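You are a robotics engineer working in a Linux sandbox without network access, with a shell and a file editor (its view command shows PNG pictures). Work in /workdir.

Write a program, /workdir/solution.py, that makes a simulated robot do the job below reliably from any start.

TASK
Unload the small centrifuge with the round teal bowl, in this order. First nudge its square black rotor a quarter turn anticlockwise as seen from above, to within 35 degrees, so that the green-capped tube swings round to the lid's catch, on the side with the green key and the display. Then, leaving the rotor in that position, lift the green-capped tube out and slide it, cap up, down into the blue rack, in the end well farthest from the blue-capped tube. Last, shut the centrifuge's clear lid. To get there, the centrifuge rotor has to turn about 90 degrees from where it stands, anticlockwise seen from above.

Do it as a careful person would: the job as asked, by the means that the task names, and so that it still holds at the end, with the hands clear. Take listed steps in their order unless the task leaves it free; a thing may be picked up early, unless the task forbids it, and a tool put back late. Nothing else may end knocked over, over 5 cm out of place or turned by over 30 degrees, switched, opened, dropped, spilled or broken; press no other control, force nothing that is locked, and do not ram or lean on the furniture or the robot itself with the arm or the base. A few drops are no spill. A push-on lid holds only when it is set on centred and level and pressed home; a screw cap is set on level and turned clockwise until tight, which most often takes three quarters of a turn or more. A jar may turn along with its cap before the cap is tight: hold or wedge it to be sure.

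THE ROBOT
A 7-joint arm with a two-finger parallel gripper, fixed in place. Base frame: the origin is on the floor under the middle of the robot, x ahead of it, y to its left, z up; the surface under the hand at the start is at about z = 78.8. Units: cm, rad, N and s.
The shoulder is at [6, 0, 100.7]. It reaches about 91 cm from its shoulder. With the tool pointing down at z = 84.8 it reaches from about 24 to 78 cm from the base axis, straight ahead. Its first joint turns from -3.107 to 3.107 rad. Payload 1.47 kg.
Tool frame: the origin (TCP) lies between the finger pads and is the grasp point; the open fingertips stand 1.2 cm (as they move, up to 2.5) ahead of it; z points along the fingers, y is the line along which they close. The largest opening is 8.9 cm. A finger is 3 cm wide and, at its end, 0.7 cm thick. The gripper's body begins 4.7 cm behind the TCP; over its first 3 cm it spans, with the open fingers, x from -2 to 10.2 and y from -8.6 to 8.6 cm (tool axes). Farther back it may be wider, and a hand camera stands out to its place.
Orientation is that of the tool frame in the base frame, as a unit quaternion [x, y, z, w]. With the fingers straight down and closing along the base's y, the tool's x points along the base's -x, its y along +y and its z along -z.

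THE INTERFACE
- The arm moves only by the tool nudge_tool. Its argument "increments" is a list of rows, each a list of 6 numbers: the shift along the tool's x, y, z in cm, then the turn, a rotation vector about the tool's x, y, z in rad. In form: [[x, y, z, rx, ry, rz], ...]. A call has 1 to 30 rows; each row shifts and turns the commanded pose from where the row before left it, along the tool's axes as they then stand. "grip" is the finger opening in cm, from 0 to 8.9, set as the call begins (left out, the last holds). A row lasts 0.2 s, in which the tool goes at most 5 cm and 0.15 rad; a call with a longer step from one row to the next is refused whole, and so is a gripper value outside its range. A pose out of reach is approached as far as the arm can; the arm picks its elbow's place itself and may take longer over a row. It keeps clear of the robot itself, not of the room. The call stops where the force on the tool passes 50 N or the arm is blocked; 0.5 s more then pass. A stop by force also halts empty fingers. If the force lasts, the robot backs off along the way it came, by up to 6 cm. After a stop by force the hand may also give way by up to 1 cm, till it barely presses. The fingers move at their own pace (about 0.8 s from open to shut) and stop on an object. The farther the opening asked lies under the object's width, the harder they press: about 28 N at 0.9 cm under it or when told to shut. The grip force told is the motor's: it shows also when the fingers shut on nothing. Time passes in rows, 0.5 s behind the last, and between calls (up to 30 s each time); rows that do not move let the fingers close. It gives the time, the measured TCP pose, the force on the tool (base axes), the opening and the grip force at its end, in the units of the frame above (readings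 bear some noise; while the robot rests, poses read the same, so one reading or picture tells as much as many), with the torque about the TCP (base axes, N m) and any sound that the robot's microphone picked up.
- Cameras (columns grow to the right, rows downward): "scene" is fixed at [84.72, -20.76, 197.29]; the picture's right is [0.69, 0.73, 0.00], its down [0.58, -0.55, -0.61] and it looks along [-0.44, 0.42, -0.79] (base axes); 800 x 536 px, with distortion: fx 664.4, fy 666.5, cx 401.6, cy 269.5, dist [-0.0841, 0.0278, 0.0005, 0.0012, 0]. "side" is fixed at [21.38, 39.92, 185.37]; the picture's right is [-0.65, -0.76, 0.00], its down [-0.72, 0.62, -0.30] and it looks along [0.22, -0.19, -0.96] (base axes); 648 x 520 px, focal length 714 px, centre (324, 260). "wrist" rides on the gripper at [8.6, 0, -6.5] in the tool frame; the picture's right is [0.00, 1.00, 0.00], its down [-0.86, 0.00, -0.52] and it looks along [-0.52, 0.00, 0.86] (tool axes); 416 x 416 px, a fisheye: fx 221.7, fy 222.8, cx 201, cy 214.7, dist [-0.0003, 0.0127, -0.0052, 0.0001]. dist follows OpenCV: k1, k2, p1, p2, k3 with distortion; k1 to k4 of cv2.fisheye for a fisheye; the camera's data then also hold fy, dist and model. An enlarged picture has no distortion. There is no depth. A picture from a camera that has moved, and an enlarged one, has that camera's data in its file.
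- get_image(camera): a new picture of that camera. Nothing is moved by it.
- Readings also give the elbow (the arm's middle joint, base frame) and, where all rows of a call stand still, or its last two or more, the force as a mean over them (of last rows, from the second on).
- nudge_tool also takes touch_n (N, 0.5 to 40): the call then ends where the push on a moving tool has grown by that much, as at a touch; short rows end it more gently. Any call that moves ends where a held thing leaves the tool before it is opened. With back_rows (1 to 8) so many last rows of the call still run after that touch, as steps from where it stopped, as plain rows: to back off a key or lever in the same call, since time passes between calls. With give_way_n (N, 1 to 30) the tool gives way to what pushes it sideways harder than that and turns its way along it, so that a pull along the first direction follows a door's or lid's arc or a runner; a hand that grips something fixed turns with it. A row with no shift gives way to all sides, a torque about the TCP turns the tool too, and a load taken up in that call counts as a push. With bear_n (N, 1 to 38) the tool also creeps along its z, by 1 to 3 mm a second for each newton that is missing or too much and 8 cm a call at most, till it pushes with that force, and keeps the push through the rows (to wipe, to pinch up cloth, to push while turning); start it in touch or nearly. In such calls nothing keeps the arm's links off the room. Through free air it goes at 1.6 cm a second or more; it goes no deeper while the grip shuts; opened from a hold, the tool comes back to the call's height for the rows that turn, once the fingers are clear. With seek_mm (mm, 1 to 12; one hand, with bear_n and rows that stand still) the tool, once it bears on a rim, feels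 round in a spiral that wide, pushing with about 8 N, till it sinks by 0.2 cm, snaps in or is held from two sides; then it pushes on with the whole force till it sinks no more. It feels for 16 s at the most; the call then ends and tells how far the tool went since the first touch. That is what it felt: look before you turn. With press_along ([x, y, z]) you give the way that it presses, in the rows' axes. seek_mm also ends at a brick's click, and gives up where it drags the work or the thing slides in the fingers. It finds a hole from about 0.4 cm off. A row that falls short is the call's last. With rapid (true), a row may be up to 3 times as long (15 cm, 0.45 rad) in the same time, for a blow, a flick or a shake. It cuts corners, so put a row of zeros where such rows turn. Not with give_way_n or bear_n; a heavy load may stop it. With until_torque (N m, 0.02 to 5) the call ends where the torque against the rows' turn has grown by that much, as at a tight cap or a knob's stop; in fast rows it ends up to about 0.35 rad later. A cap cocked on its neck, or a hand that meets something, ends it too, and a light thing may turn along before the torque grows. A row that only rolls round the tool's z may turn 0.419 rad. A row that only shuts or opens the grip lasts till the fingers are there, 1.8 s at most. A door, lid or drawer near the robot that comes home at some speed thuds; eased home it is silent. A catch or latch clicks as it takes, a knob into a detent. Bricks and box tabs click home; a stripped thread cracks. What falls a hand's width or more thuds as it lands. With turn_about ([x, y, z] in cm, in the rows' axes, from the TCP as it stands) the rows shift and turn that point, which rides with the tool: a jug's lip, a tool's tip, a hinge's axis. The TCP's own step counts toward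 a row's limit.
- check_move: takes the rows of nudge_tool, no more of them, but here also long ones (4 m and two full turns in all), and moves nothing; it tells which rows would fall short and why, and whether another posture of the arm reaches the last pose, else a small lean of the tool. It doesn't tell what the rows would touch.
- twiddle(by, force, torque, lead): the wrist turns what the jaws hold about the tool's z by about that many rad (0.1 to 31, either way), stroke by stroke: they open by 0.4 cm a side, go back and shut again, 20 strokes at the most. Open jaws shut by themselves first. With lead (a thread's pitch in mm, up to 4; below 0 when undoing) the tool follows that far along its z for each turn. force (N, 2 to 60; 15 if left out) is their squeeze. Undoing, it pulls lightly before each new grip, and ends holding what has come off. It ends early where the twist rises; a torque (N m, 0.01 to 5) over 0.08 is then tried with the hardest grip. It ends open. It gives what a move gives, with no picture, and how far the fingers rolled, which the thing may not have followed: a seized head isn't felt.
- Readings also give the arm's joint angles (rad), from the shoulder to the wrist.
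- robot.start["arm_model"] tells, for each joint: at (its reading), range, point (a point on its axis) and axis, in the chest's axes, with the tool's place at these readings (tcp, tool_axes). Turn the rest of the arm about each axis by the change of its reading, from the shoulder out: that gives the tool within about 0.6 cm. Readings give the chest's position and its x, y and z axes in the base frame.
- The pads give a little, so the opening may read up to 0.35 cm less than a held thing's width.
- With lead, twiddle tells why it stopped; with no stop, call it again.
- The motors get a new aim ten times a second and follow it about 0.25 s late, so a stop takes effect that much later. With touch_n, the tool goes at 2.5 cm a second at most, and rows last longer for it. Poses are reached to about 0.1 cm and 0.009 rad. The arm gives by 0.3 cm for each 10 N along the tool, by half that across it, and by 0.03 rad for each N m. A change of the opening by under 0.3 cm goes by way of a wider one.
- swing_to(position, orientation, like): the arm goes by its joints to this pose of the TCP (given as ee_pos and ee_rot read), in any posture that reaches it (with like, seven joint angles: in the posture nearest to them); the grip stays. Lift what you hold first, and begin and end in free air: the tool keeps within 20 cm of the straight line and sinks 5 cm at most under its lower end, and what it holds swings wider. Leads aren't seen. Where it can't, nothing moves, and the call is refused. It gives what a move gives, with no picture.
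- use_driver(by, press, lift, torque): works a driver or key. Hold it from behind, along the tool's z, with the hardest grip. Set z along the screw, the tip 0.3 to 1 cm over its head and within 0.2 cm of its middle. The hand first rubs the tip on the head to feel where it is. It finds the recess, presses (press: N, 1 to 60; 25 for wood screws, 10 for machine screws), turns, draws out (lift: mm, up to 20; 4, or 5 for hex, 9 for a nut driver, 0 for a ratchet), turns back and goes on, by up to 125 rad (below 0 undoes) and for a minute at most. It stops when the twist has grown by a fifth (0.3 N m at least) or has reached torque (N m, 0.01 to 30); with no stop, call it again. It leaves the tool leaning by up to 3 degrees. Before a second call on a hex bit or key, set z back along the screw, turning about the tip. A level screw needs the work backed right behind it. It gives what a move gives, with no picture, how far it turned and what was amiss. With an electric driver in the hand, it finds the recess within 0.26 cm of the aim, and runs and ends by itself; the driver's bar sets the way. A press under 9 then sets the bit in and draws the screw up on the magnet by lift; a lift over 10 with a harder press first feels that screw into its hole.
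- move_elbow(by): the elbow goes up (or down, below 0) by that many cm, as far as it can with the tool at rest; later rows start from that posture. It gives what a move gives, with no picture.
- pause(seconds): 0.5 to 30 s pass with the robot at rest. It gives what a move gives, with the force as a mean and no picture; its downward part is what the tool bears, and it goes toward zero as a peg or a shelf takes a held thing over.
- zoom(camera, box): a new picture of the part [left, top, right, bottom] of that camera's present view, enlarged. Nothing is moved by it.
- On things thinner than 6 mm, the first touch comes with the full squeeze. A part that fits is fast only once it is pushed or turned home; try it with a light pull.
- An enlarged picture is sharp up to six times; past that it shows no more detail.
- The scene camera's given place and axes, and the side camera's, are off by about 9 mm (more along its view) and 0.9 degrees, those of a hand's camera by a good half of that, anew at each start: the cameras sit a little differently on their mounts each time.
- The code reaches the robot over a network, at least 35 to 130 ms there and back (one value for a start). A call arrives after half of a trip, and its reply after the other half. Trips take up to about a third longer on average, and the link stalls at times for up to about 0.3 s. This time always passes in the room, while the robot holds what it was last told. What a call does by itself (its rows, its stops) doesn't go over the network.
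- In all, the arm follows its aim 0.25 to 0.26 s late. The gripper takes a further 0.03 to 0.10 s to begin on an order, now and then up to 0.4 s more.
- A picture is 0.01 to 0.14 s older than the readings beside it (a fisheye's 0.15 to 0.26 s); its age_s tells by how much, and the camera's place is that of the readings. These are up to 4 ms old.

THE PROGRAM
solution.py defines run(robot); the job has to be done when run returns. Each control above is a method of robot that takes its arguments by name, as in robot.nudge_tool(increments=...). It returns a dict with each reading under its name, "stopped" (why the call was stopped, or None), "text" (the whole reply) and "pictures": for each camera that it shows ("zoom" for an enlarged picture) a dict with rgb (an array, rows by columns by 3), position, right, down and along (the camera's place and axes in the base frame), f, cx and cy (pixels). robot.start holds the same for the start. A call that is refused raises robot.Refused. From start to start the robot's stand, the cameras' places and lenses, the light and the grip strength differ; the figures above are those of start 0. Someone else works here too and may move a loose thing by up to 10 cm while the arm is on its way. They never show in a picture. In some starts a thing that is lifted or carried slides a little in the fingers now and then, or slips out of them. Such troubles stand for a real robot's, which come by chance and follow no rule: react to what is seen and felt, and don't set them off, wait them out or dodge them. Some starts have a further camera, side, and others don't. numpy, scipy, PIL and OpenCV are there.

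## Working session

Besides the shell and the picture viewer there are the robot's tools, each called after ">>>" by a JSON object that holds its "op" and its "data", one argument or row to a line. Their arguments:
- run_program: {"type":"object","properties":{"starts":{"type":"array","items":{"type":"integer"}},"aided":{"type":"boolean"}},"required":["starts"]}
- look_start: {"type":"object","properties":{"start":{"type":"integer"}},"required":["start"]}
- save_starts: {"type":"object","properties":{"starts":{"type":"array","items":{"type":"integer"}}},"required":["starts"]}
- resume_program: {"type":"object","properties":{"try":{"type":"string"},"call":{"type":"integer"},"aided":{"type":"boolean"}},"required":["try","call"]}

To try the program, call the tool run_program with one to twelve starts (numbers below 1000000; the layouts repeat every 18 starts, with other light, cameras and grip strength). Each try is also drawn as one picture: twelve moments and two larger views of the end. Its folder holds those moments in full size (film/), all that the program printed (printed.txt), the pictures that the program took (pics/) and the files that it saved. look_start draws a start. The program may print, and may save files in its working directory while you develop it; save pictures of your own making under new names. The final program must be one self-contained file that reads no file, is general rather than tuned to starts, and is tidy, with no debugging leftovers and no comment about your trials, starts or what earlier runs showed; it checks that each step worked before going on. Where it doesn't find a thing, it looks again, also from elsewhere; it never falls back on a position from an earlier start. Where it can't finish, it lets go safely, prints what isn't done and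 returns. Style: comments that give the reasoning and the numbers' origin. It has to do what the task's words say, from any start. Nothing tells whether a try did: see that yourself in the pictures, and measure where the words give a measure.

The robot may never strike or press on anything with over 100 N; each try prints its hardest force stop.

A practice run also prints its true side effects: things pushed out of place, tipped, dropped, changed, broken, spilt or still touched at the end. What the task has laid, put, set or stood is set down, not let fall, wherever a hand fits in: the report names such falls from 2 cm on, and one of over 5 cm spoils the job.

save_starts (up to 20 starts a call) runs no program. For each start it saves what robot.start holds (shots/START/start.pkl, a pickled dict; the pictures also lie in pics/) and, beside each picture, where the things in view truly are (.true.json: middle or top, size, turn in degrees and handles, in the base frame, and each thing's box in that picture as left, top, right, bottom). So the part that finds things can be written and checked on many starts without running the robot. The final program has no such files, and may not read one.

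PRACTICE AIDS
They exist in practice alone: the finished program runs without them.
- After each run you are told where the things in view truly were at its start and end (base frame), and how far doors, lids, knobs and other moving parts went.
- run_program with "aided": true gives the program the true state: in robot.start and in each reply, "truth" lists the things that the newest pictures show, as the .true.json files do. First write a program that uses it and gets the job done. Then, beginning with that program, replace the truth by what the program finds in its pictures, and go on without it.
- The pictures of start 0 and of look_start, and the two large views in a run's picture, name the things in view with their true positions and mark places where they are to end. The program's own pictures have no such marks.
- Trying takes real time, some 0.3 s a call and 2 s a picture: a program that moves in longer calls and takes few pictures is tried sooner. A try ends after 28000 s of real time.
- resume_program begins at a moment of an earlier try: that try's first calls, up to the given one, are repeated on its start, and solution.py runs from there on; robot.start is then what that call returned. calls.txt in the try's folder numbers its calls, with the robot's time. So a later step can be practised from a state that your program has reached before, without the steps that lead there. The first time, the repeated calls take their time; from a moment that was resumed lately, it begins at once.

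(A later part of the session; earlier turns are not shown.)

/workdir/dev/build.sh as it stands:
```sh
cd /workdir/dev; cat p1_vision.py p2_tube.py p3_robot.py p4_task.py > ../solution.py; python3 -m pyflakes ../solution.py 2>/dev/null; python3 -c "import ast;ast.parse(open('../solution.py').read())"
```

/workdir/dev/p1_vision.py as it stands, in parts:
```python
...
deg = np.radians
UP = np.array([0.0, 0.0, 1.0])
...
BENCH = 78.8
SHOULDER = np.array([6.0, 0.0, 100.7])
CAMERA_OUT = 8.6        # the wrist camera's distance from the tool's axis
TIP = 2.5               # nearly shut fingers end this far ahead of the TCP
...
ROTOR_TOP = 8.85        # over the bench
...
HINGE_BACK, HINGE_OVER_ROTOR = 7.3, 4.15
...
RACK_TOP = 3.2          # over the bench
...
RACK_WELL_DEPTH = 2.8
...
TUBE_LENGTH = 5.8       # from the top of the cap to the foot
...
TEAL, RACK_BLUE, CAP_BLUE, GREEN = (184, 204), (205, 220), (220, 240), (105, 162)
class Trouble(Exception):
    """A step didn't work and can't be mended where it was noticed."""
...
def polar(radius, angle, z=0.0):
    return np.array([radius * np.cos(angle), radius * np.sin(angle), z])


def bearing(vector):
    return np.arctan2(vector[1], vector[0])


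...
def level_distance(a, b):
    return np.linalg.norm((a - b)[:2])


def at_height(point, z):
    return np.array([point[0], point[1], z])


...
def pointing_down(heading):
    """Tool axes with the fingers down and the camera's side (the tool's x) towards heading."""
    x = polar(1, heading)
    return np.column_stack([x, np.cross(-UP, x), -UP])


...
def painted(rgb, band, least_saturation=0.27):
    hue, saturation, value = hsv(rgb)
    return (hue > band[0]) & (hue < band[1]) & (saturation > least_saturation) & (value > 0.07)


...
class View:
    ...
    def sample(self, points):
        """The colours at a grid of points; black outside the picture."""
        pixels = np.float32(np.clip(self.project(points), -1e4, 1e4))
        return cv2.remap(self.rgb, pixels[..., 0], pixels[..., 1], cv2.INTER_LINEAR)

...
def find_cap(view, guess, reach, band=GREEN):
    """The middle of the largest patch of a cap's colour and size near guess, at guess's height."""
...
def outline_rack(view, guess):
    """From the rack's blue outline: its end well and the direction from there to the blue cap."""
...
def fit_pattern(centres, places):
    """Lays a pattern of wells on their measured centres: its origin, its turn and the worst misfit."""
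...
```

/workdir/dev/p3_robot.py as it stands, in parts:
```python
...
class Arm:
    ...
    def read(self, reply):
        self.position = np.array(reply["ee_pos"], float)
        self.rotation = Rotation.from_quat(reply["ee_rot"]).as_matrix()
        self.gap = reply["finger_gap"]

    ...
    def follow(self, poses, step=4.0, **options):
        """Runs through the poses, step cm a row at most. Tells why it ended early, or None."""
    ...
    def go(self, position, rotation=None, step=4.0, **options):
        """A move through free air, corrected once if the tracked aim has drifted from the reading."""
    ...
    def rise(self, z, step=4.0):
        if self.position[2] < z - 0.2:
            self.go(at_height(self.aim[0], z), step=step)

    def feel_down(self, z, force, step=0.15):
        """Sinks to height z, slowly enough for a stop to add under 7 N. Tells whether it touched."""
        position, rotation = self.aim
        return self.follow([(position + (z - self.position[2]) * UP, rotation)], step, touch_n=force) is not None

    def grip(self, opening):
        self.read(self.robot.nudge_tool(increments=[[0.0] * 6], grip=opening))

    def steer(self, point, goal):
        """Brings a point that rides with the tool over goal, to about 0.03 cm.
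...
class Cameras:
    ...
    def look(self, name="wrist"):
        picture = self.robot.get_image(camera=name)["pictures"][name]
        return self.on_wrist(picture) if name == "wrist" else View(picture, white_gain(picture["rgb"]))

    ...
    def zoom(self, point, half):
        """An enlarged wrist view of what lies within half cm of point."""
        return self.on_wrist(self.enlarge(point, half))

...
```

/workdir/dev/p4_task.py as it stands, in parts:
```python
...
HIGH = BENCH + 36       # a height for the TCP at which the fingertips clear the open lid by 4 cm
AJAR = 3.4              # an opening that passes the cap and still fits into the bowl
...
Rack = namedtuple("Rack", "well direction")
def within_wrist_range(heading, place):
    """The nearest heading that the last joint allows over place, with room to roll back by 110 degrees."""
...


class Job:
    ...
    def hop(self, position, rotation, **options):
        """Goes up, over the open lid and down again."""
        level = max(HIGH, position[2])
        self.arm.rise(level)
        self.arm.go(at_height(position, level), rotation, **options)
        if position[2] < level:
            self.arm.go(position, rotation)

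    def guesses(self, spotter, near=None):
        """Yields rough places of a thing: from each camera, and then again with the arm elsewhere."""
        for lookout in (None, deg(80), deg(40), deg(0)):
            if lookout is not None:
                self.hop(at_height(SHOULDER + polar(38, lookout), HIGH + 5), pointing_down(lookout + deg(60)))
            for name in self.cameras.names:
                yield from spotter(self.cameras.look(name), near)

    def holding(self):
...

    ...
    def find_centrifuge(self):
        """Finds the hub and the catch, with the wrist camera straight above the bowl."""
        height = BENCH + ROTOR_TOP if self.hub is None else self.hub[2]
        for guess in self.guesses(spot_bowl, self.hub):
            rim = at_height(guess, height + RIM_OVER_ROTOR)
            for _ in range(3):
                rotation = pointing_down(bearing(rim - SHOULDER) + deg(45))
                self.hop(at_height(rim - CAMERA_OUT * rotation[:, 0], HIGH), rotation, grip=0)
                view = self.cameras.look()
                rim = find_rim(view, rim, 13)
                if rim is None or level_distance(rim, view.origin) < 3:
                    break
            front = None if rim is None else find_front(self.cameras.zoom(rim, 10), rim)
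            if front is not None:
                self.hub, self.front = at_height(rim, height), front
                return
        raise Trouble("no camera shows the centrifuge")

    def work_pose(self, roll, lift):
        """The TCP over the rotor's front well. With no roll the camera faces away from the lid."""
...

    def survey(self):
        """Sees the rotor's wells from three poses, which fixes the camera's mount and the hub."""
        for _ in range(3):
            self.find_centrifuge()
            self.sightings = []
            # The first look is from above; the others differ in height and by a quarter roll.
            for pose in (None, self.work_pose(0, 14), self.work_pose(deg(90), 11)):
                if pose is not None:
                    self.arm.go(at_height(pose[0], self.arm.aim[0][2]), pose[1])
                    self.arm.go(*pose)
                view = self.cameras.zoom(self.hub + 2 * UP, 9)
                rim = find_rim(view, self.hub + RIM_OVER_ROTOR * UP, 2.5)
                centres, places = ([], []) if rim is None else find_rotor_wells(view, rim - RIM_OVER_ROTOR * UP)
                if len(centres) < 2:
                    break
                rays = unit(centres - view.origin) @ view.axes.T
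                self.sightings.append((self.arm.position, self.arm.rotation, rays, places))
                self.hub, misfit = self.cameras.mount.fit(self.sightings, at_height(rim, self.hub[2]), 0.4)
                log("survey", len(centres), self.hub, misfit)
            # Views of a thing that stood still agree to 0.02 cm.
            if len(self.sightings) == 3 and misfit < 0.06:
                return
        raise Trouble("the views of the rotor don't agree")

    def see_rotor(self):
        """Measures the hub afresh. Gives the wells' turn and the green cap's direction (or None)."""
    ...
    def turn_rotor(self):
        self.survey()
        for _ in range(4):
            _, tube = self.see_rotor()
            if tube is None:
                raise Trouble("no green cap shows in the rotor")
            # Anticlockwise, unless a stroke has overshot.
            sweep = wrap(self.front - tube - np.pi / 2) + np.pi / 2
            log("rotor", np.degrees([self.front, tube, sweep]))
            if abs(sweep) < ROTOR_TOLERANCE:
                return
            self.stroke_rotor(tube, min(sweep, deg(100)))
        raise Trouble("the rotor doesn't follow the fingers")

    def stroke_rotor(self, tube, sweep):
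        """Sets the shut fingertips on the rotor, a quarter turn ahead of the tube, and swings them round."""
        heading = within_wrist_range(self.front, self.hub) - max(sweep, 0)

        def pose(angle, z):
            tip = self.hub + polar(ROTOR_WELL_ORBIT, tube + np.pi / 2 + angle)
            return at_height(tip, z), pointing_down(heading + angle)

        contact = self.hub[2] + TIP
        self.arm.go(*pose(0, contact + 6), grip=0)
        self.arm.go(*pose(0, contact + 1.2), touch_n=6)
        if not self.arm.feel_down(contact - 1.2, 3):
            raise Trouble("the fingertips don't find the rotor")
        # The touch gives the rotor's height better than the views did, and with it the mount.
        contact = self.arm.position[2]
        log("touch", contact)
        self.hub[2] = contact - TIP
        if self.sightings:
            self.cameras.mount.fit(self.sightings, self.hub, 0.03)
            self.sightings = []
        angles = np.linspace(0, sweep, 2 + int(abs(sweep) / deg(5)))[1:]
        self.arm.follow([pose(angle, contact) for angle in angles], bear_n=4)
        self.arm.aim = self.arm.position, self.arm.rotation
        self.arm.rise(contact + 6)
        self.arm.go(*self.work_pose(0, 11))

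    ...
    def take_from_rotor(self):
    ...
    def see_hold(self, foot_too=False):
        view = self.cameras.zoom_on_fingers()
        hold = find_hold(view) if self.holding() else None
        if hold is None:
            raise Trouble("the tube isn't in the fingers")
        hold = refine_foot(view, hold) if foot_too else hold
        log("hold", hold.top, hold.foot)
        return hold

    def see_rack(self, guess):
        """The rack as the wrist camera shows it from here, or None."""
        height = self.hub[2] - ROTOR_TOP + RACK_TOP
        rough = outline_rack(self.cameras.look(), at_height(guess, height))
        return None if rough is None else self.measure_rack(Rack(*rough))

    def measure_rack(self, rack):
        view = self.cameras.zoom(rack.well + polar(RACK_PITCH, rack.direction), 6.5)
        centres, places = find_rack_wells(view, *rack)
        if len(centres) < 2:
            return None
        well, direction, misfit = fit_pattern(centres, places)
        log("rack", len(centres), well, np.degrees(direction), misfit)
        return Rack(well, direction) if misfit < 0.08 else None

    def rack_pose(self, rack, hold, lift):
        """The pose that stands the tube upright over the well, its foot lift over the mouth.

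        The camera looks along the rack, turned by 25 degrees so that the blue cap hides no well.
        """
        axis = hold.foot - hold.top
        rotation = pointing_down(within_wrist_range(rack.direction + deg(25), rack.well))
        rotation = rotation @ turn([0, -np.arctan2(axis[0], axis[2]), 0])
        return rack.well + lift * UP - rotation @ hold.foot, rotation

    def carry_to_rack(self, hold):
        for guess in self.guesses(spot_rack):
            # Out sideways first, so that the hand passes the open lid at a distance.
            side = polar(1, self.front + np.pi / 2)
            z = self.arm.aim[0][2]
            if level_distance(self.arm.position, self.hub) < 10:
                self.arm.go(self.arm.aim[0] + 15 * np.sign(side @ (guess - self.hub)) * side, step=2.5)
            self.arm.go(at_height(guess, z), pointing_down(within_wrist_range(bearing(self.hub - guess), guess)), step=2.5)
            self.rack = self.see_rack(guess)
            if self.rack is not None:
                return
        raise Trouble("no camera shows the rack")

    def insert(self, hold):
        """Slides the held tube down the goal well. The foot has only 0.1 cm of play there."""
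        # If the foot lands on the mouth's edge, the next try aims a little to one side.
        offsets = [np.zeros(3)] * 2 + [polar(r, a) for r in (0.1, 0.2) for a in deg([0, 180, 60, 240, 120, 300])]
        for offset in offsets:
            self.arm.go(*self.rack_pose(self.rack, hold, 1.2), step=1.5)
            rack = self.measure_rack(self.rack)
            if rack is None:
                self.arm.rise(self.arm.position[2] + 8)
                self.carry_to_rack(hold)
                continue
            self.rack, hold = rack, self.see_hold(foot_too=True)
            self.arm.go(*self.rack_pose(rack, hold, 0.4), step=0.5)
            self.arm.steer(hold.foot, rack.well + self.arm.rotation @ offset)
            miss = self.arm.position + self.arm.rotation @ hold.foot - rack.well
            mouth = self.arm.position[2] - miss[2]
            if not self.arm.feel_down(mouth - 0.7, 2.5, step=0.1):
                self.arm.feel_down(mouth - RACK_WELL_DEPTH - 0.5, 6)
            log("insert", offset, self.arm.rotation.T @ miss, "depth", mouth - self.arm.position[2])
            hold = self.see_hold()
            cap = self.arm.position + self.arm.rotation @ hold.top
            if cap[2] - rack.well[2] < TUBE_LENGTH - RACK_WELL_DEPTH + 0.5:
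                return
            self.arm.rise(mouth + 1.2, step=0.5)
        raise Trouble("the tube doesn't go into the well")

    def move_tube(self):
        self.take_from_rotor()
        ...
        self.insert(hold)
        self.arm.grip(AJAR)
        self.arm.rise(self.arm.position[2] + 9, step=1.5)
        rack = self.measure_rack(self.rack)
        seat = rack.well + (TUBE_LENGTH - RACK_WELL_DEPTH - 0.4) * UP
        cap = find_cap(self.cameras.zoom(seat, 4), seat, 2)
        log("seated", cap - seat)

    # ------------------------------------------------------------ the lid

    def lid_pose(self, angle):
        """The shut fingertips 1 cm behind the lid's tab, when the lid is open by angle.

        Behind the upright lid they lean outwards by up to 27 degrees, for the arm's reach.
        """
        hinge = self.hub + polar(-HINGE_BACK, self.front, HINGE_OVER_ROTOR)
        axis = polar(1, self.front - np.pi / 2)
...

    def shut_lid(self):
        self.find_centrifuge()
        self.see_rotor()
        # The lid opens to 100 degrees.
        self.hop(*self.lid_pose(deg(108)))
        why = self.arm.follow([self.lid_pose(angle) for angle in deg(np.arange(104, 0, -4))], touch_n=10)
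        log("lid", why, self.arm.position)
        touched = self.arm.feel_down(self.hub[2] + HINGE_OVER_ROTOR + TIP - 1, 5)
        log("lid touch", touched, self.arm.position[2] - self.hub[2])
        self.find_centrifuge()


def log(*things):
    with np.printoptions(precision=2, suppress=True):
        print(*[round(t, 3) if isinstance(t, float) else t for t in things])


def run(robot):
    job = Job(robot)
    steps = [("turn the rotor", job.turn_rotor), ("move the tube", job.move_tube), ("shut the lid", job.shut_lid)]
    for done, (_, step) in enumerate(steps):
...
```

```bash
cd /workdir/dev; python3 - <<'E'
s=open('p4_task.py').read()
s=s.replace('''        level = max(HIGH, position[2])
''','''        level = max(HIGH + (4 if self.holding() else 0), position[2])
''')
a=s.index("    def see_rack(self, guess):"); b=s.index("    def measure_rack")
s=s[:a]+'''    def find_rack(self):
        near = None if self.rack is None else self.rack.well
        for guess in self.guesses(spot_rack, near):
            rotation = pointing_down(bearing(guess - SHOULDER) + deg(90))
            self.hop(at_height(guess, BENCH + 26), rotation)
            if self.see_rack(guess):
                return
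        raise Trouble("no camera shows the rack")

    def see_rack(self, near):
        """Looks for the rack from where the hand is. Tells whether it showed."""
        bench = BENCH if self.hub is None else self.hub[2] - ROTOR_TOP
        rough = outline_rack(self.cameras.look(), at_height(near, bench + RACK_TOP))
        return rough is not None and self.measure_rack(Rack(*rough))

'''+s[b:]
s=s.replace('''        if len(centres) < 2:
            return None
        well, direction, misfit = fit_pattern(centres, places)
        log("rack", len(centres), well, np.degrees(direction), misfit)
        return Rack(well, direction) if misfit < 0.08 else None
''','''        if len(centres) < 2:
            return False
        well, direction, misfit = fit_pattern(centres, places)
        if self.rack is None or level_distance(well, self.rack.well) > 0.3: log("rack", len(centres), well, np.degrees(direction), misfit)
        if misfit < 0.12:
            self.rack = Rack(well, direction)
        return misfit < 0.12
''')
a=s.index("    def carry_to_rack"); b=s.index("    # ------------------------------------------------------------ the lid")
s=s[:a]+'''    def carry_to_rack(self, hold):
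        """Brings the tube to 6 cm over the goal well, which is 3 cm over the blue cap."""
        for _ in range(3):
            position, rotation = self.rack_pose(hold, 6)
            if level_distance(self.arm.position, self.hub) < 10:
                # Out sideways first, so that the hand passes the open lid at a distance.
                side = polar(1, self.front + np.pi / 2)
                self.arm.go(self.arm.aim[0] + 15 * np.sign(side @ (position - self.hub)) * side, step=2.5)
            self.arm.rise(position[2])
            self.arm.go(at_height(position, self.arm.aim[0][2]), rotation, step=2.5)
            self.arm.go(position, rotation, step=2.5)
            expected = self.rack.well
            if not self.see_rack(expected):
                self.find_rack()
            if level_distance(self.rack.well, expected) < 1.5:
                return
        raise Trouble("the rack doesn't stay in one place")

    def insert(self):
        """Slides the held tube down the goal well, where its foot has only 0.1 cm of play."""
        hold = self.see_hold()
        self.carry_to_rack(hold)
        # A foot that lands on the mouth's edge is lifted and aimed again: first at the middle,
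        # because the arm's own scatter is as large as the play, then round about it.
        for offset in [np.zeros(3)] * 4 + [polar(r, a) for r in (0.1, 0.2) for a in deg([0, 180, 60, 240, 120, 300])]:
            self.arm.go(*self.rack_pose(hold, 1.2), step=1.0, touch_n=4)
            if not self.measure_rack(self.rack):
                self.carry_to_rack(hold)
                continue
            hold = self.see_hold(foot_too=True)
            self.arm.go(*self.rack_pose(hold, 0.25), step=0.5)
            self.arm.steer(hold.foot, self.rack.well + self.arm.rotation @ offset)
            mouth = self.rack.well[2] - (self.arm.rotation @ hold.foot)[2]
            if not self.arm.feel_down(mouth - 0.6, 2.5):
                self.arm.feel_down(mouth - RACK_WELL_DEPTH - 0.5, 6)
            log("insert", offset, "depth", mouth - self.arm.position[2])
            # The cap's height tells the depth even if the tube has slid in the fingers.
            cap = self.arm.position + self.arm.rotation @ self.see_hold().top
            if cap[2] < self.seat()[2] + 0.4:
                return
            self.arm.rise(mouth + 1.2, step=0.5)
        raise Trouble("the tube doesn't go into the well")

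    def seat(self):
        """Where the top of the cap is when the tube stands in the goal well."""
        return self.rack.well + (TUBE_LENGTH - RACK_WELL_DEPTH) * UP

    def tube_in_rack(self):
        """From over the goal well: does the green cap show at its seat?"""
        if not self.see_rack(self.rack.well):
            self.find_rack()
        # The middle of the cap's outline lies 0.4 cm under its top.
        middle = self.seat() - 0.4 * UP
        return find_cap(self.cameras.zoom(middle, 4), middle, 0.5) is not None

    def move_tube(self):
        self.take_from_rotor()
        self.insert()
        self.arm.grip(AJAR)
        self.arm.rise(self.arm.position[2] + 9, step=1.5)
        if not self.tube_in_rack():
            raise Trouble("the tube doesn't stand in the well")

'''+s[b:]
s=s.replace("    def rack_pose(self, rack, hold, lift):","    def rack_pose(self, hold, lift):").replace("within_wrist_range(rack.direction + deg(25), rack.well)","within_wrist_range(self.rack.direction + deg(25), self.rack.well)").replace("return rack.well + lift * UP","return self.rack.well + lift * UP")
s=s.replace('''        self.survey()
        for _ in range(4):''','''        self.find_rack()
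        self.survey()
        for _ in range(4):''')
s=s.replace('''                log("survey", len(centres), self.hub, misfit)
''','').replace('''        log("touch", contact)
''','').replace('''        log("hold", hold.top, hold.foot)
''','''        if abs(hold.top[2] - 0.55) > 0.25 or abs(hold.top[0]) > 0.35 or abs(hold.foot[0]) > 0.6: log("hold", hold.top, hold.foot)
''').replace('''            log("rotor", np.degrees([self.front, tube, sweep]))
''','')
a=s.index("    def shut_lid(self):"); b=s.index("def log(")
s=s[:a]+'''    def shut_lid(self):
        for _ in range(3):
            self.find_centrifuge()
            self.see_rotor()
            # The lid opens to 100 degrees.
            self.hop(*self.lid_pose(deg(108)))
            self.arm.follow([self.lid_pose(angle) for angle in deg(np.arange(104, 0, -4))], touch_n=10)
            home = self.hub[2] + HINGE_OVER_ROTOR + TIP
            pressed = self.arm.feel_down(home - 1, 6) and abs(self.arm.position[2] - home) < 0.3
            self.look_down_on(self.hub)
            tab = self.hub + np.array([[polar(r, self.front + a, HINGE_OVER_ROTOR) for a in deg([-6, 0, 6])]
                                       for r in (7.3, 7.6, 7.9)])
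            seen = painted(self.cameras.zoom(self.hub, 11).sample(tab), TEAL).mean()
            if pressed and seen > 0.6:
                return
            log("lid", pressed, seen)
        raise Trouble("the lid doesn't stay shut")


'''+s[b:]
s=s.replace('''                rotation = pointing_down(bearing(rim - SHOULDER) + deg(45))
                self.hop(at_height(rim - CAMERA_OUT * rotation[:, 0], HIGH), rotation, grip=0)
''','''                self.look_down_on(rim)
''').replace('''    def guesses(self''','''    def look_down_on(self, place):
        """Puts the wrist camera straight above place, with the shut fingers on the robot's side."""
        rotation = pointing_down(bearing(place - SHOULDER) + deg(45))
        self.hop(at_height(place - CAMERA_OUT * rotation[:, 0], HIGH), rotation, grip=0)

    def guesses(self''')
open('p4_task.py','w').write(s)
E
sh build.sh
```

```text
(no output)
```

>>> {"op": "run_program", "data": {
  "starts": [7]
}}

```text
start 7: the program ran to its end; ended at 127 s after 85 calls; force stops 0; side effects: none; picture: runs/015_start7/film.png
truly, at the start (base frame, cm): centrifuge rotor middle [37.5, 44.6, 85.8], turned to 45.0 degrees (shut 0.0, open 360.0); sample tube middle [35.3, 46.7, 86.9], turned -45.0 degrees; blue rack fourth well top [55.8, 26.3, 79.2], turned -45.0 degrees; centrifuge lid middle [43.2, 50.3, 99.6], turned to 98.8 degrees (shut 0.0, open 100.0); tube cap middle [35.3, 46.7, 89.3], turned -45.0 degrees; centrifuge start key middle [33.6, 35.7, 83.5], slid to -0.0 (shut 0.0, open 0.2); tube cap middle [50.3, 31.8, 84.4], turned -45.0 degrees; mini centrifuge middle [36.3, 43.5, 85.2], turned -45.0 degrees; sample tube middle [50.3, 31.8, 82.0], turned -45.0 degrees; blue tube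 rack middle [53.0, 29.0, 80.4], turned -45.0 degrees
truly, at the end (base frame, cm): centrifuge rotor middle [37.5, 44.6, 85.8], turned to 134.8 degrees (shut 0.0, open 360.0); sample tube middle [55.8, 26.3, 82.0], turned -2.0 degrees; blue rack fourth well top [55.7, 26.3, 79.2], turned -45.0 degrees; centrifuge lid middle [37.1, 44.2, 91.5], turned to -0.0 degrees (shut 0.0, open 100.0); centrifuge start key middle [33.6, 35.7, 83.5], slid to -0.0 (shut 0.0, open 0.2); tube cap middle [50.2, 31.8, 84.4], turned -45.0 degrees; mini centrifuge middle [36.3, 43.5, 85.2], turned -45.0 degrees; sample tube middle [50.2, 31.8, 82.0], turned -45.0 degrees; tube cap middle [55.8, 26.3, 84.4], turned -2.0 degrees; blue tube rack middle [53.0, 29.0, 80.4], turned -45.0 degrees; mini centrifuge cord middle [36.2, 55.0, 80.2]; mini centrifuge plug middle [38.1, 60.8, 80.9], turned -46.0 degrees; tube cap middle [68.2, 49.5, 85.7], turned -75.0 degrees; narrow tube rack middle [51.7, 61.5, 82.0], turned -45.0 degrees; tube cap middle [69.9, 51.2, 85.7], turned -50.0 degrees
truly, parts that move: centrifuge rotor turns from 0 (shut) to 360 (open) degrees: 45 at the start, 44.6 to 135.3 on the way, 134.8 at the end; centrifuge lid turns from 0 (shut) to 100 (open) degrees: 98.8 at the start, -0 to 98.9 on the way, -0 at the end; centrifuge start key slides from 0 (shut) to 2 (open) mm: -0 at the start, -0 to -0 on the way, -0 at the end; clamp jaw slides from 0 (shut) to 7 (open) mm: -0 at the start, -0 to -0 on the way, -0 at the end; side clamp switch turns from 0 (shut) to 24 (open) degrees: -0 at the start, -0 to -0 on the way, -0 at the end; tube clamp switch turns from 0 (shut) to 24 (open) degrees: -0 at the start, -0 to -0 on the way, -0 at the end
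rack 3 [55.66 26.55 82.  ] 135.152 0.074
rack 3 [55.8  26.26 82.01] 134.903 0.004
insert [0. 0. 0.] depth 0.529
insert [0. 0. 0.] depth 2.892
```

```bash
cd /workdir/dev; python3 - <<'E'
s=open('p4_task.py').read()
s=s.replace('''        self.find_rack()
        self.survey()
''','''        self.survey()
''').replace('''        self.take_from_rotor()
        self.insert()
''','''        self.find_rack()
        self.hop(*self.work_pose(0, 11))
        self.take_from_rotor()
        self.insert()
''').replace('''            if not self.arm.feel_down(mouth - 0.6, 2.5):
''','''            self.arm.feel_down(mouth - 0.6, 2.5)
            if self.arm.position[2] < mouth - 0.3:
''').replace('''        bench = BENCH if self.hub is None else self.hub[2] - ROTOR_TOP
        rough = outline_rack(self.cameras.look(), at_height(near, bench + RACK_TOP))
''','''        rough = outline_rack(self.cameras.look(), at_height(near, self.hub[2] - ROTOR_TOP + RACK_TOP))
''').replace('if self.rack is None or level_distance(well','if self.rack is not None and level_distance(well')
open('p4_task.py','w').write(s)
E
sh build.sh
```

```text
(no output)
```

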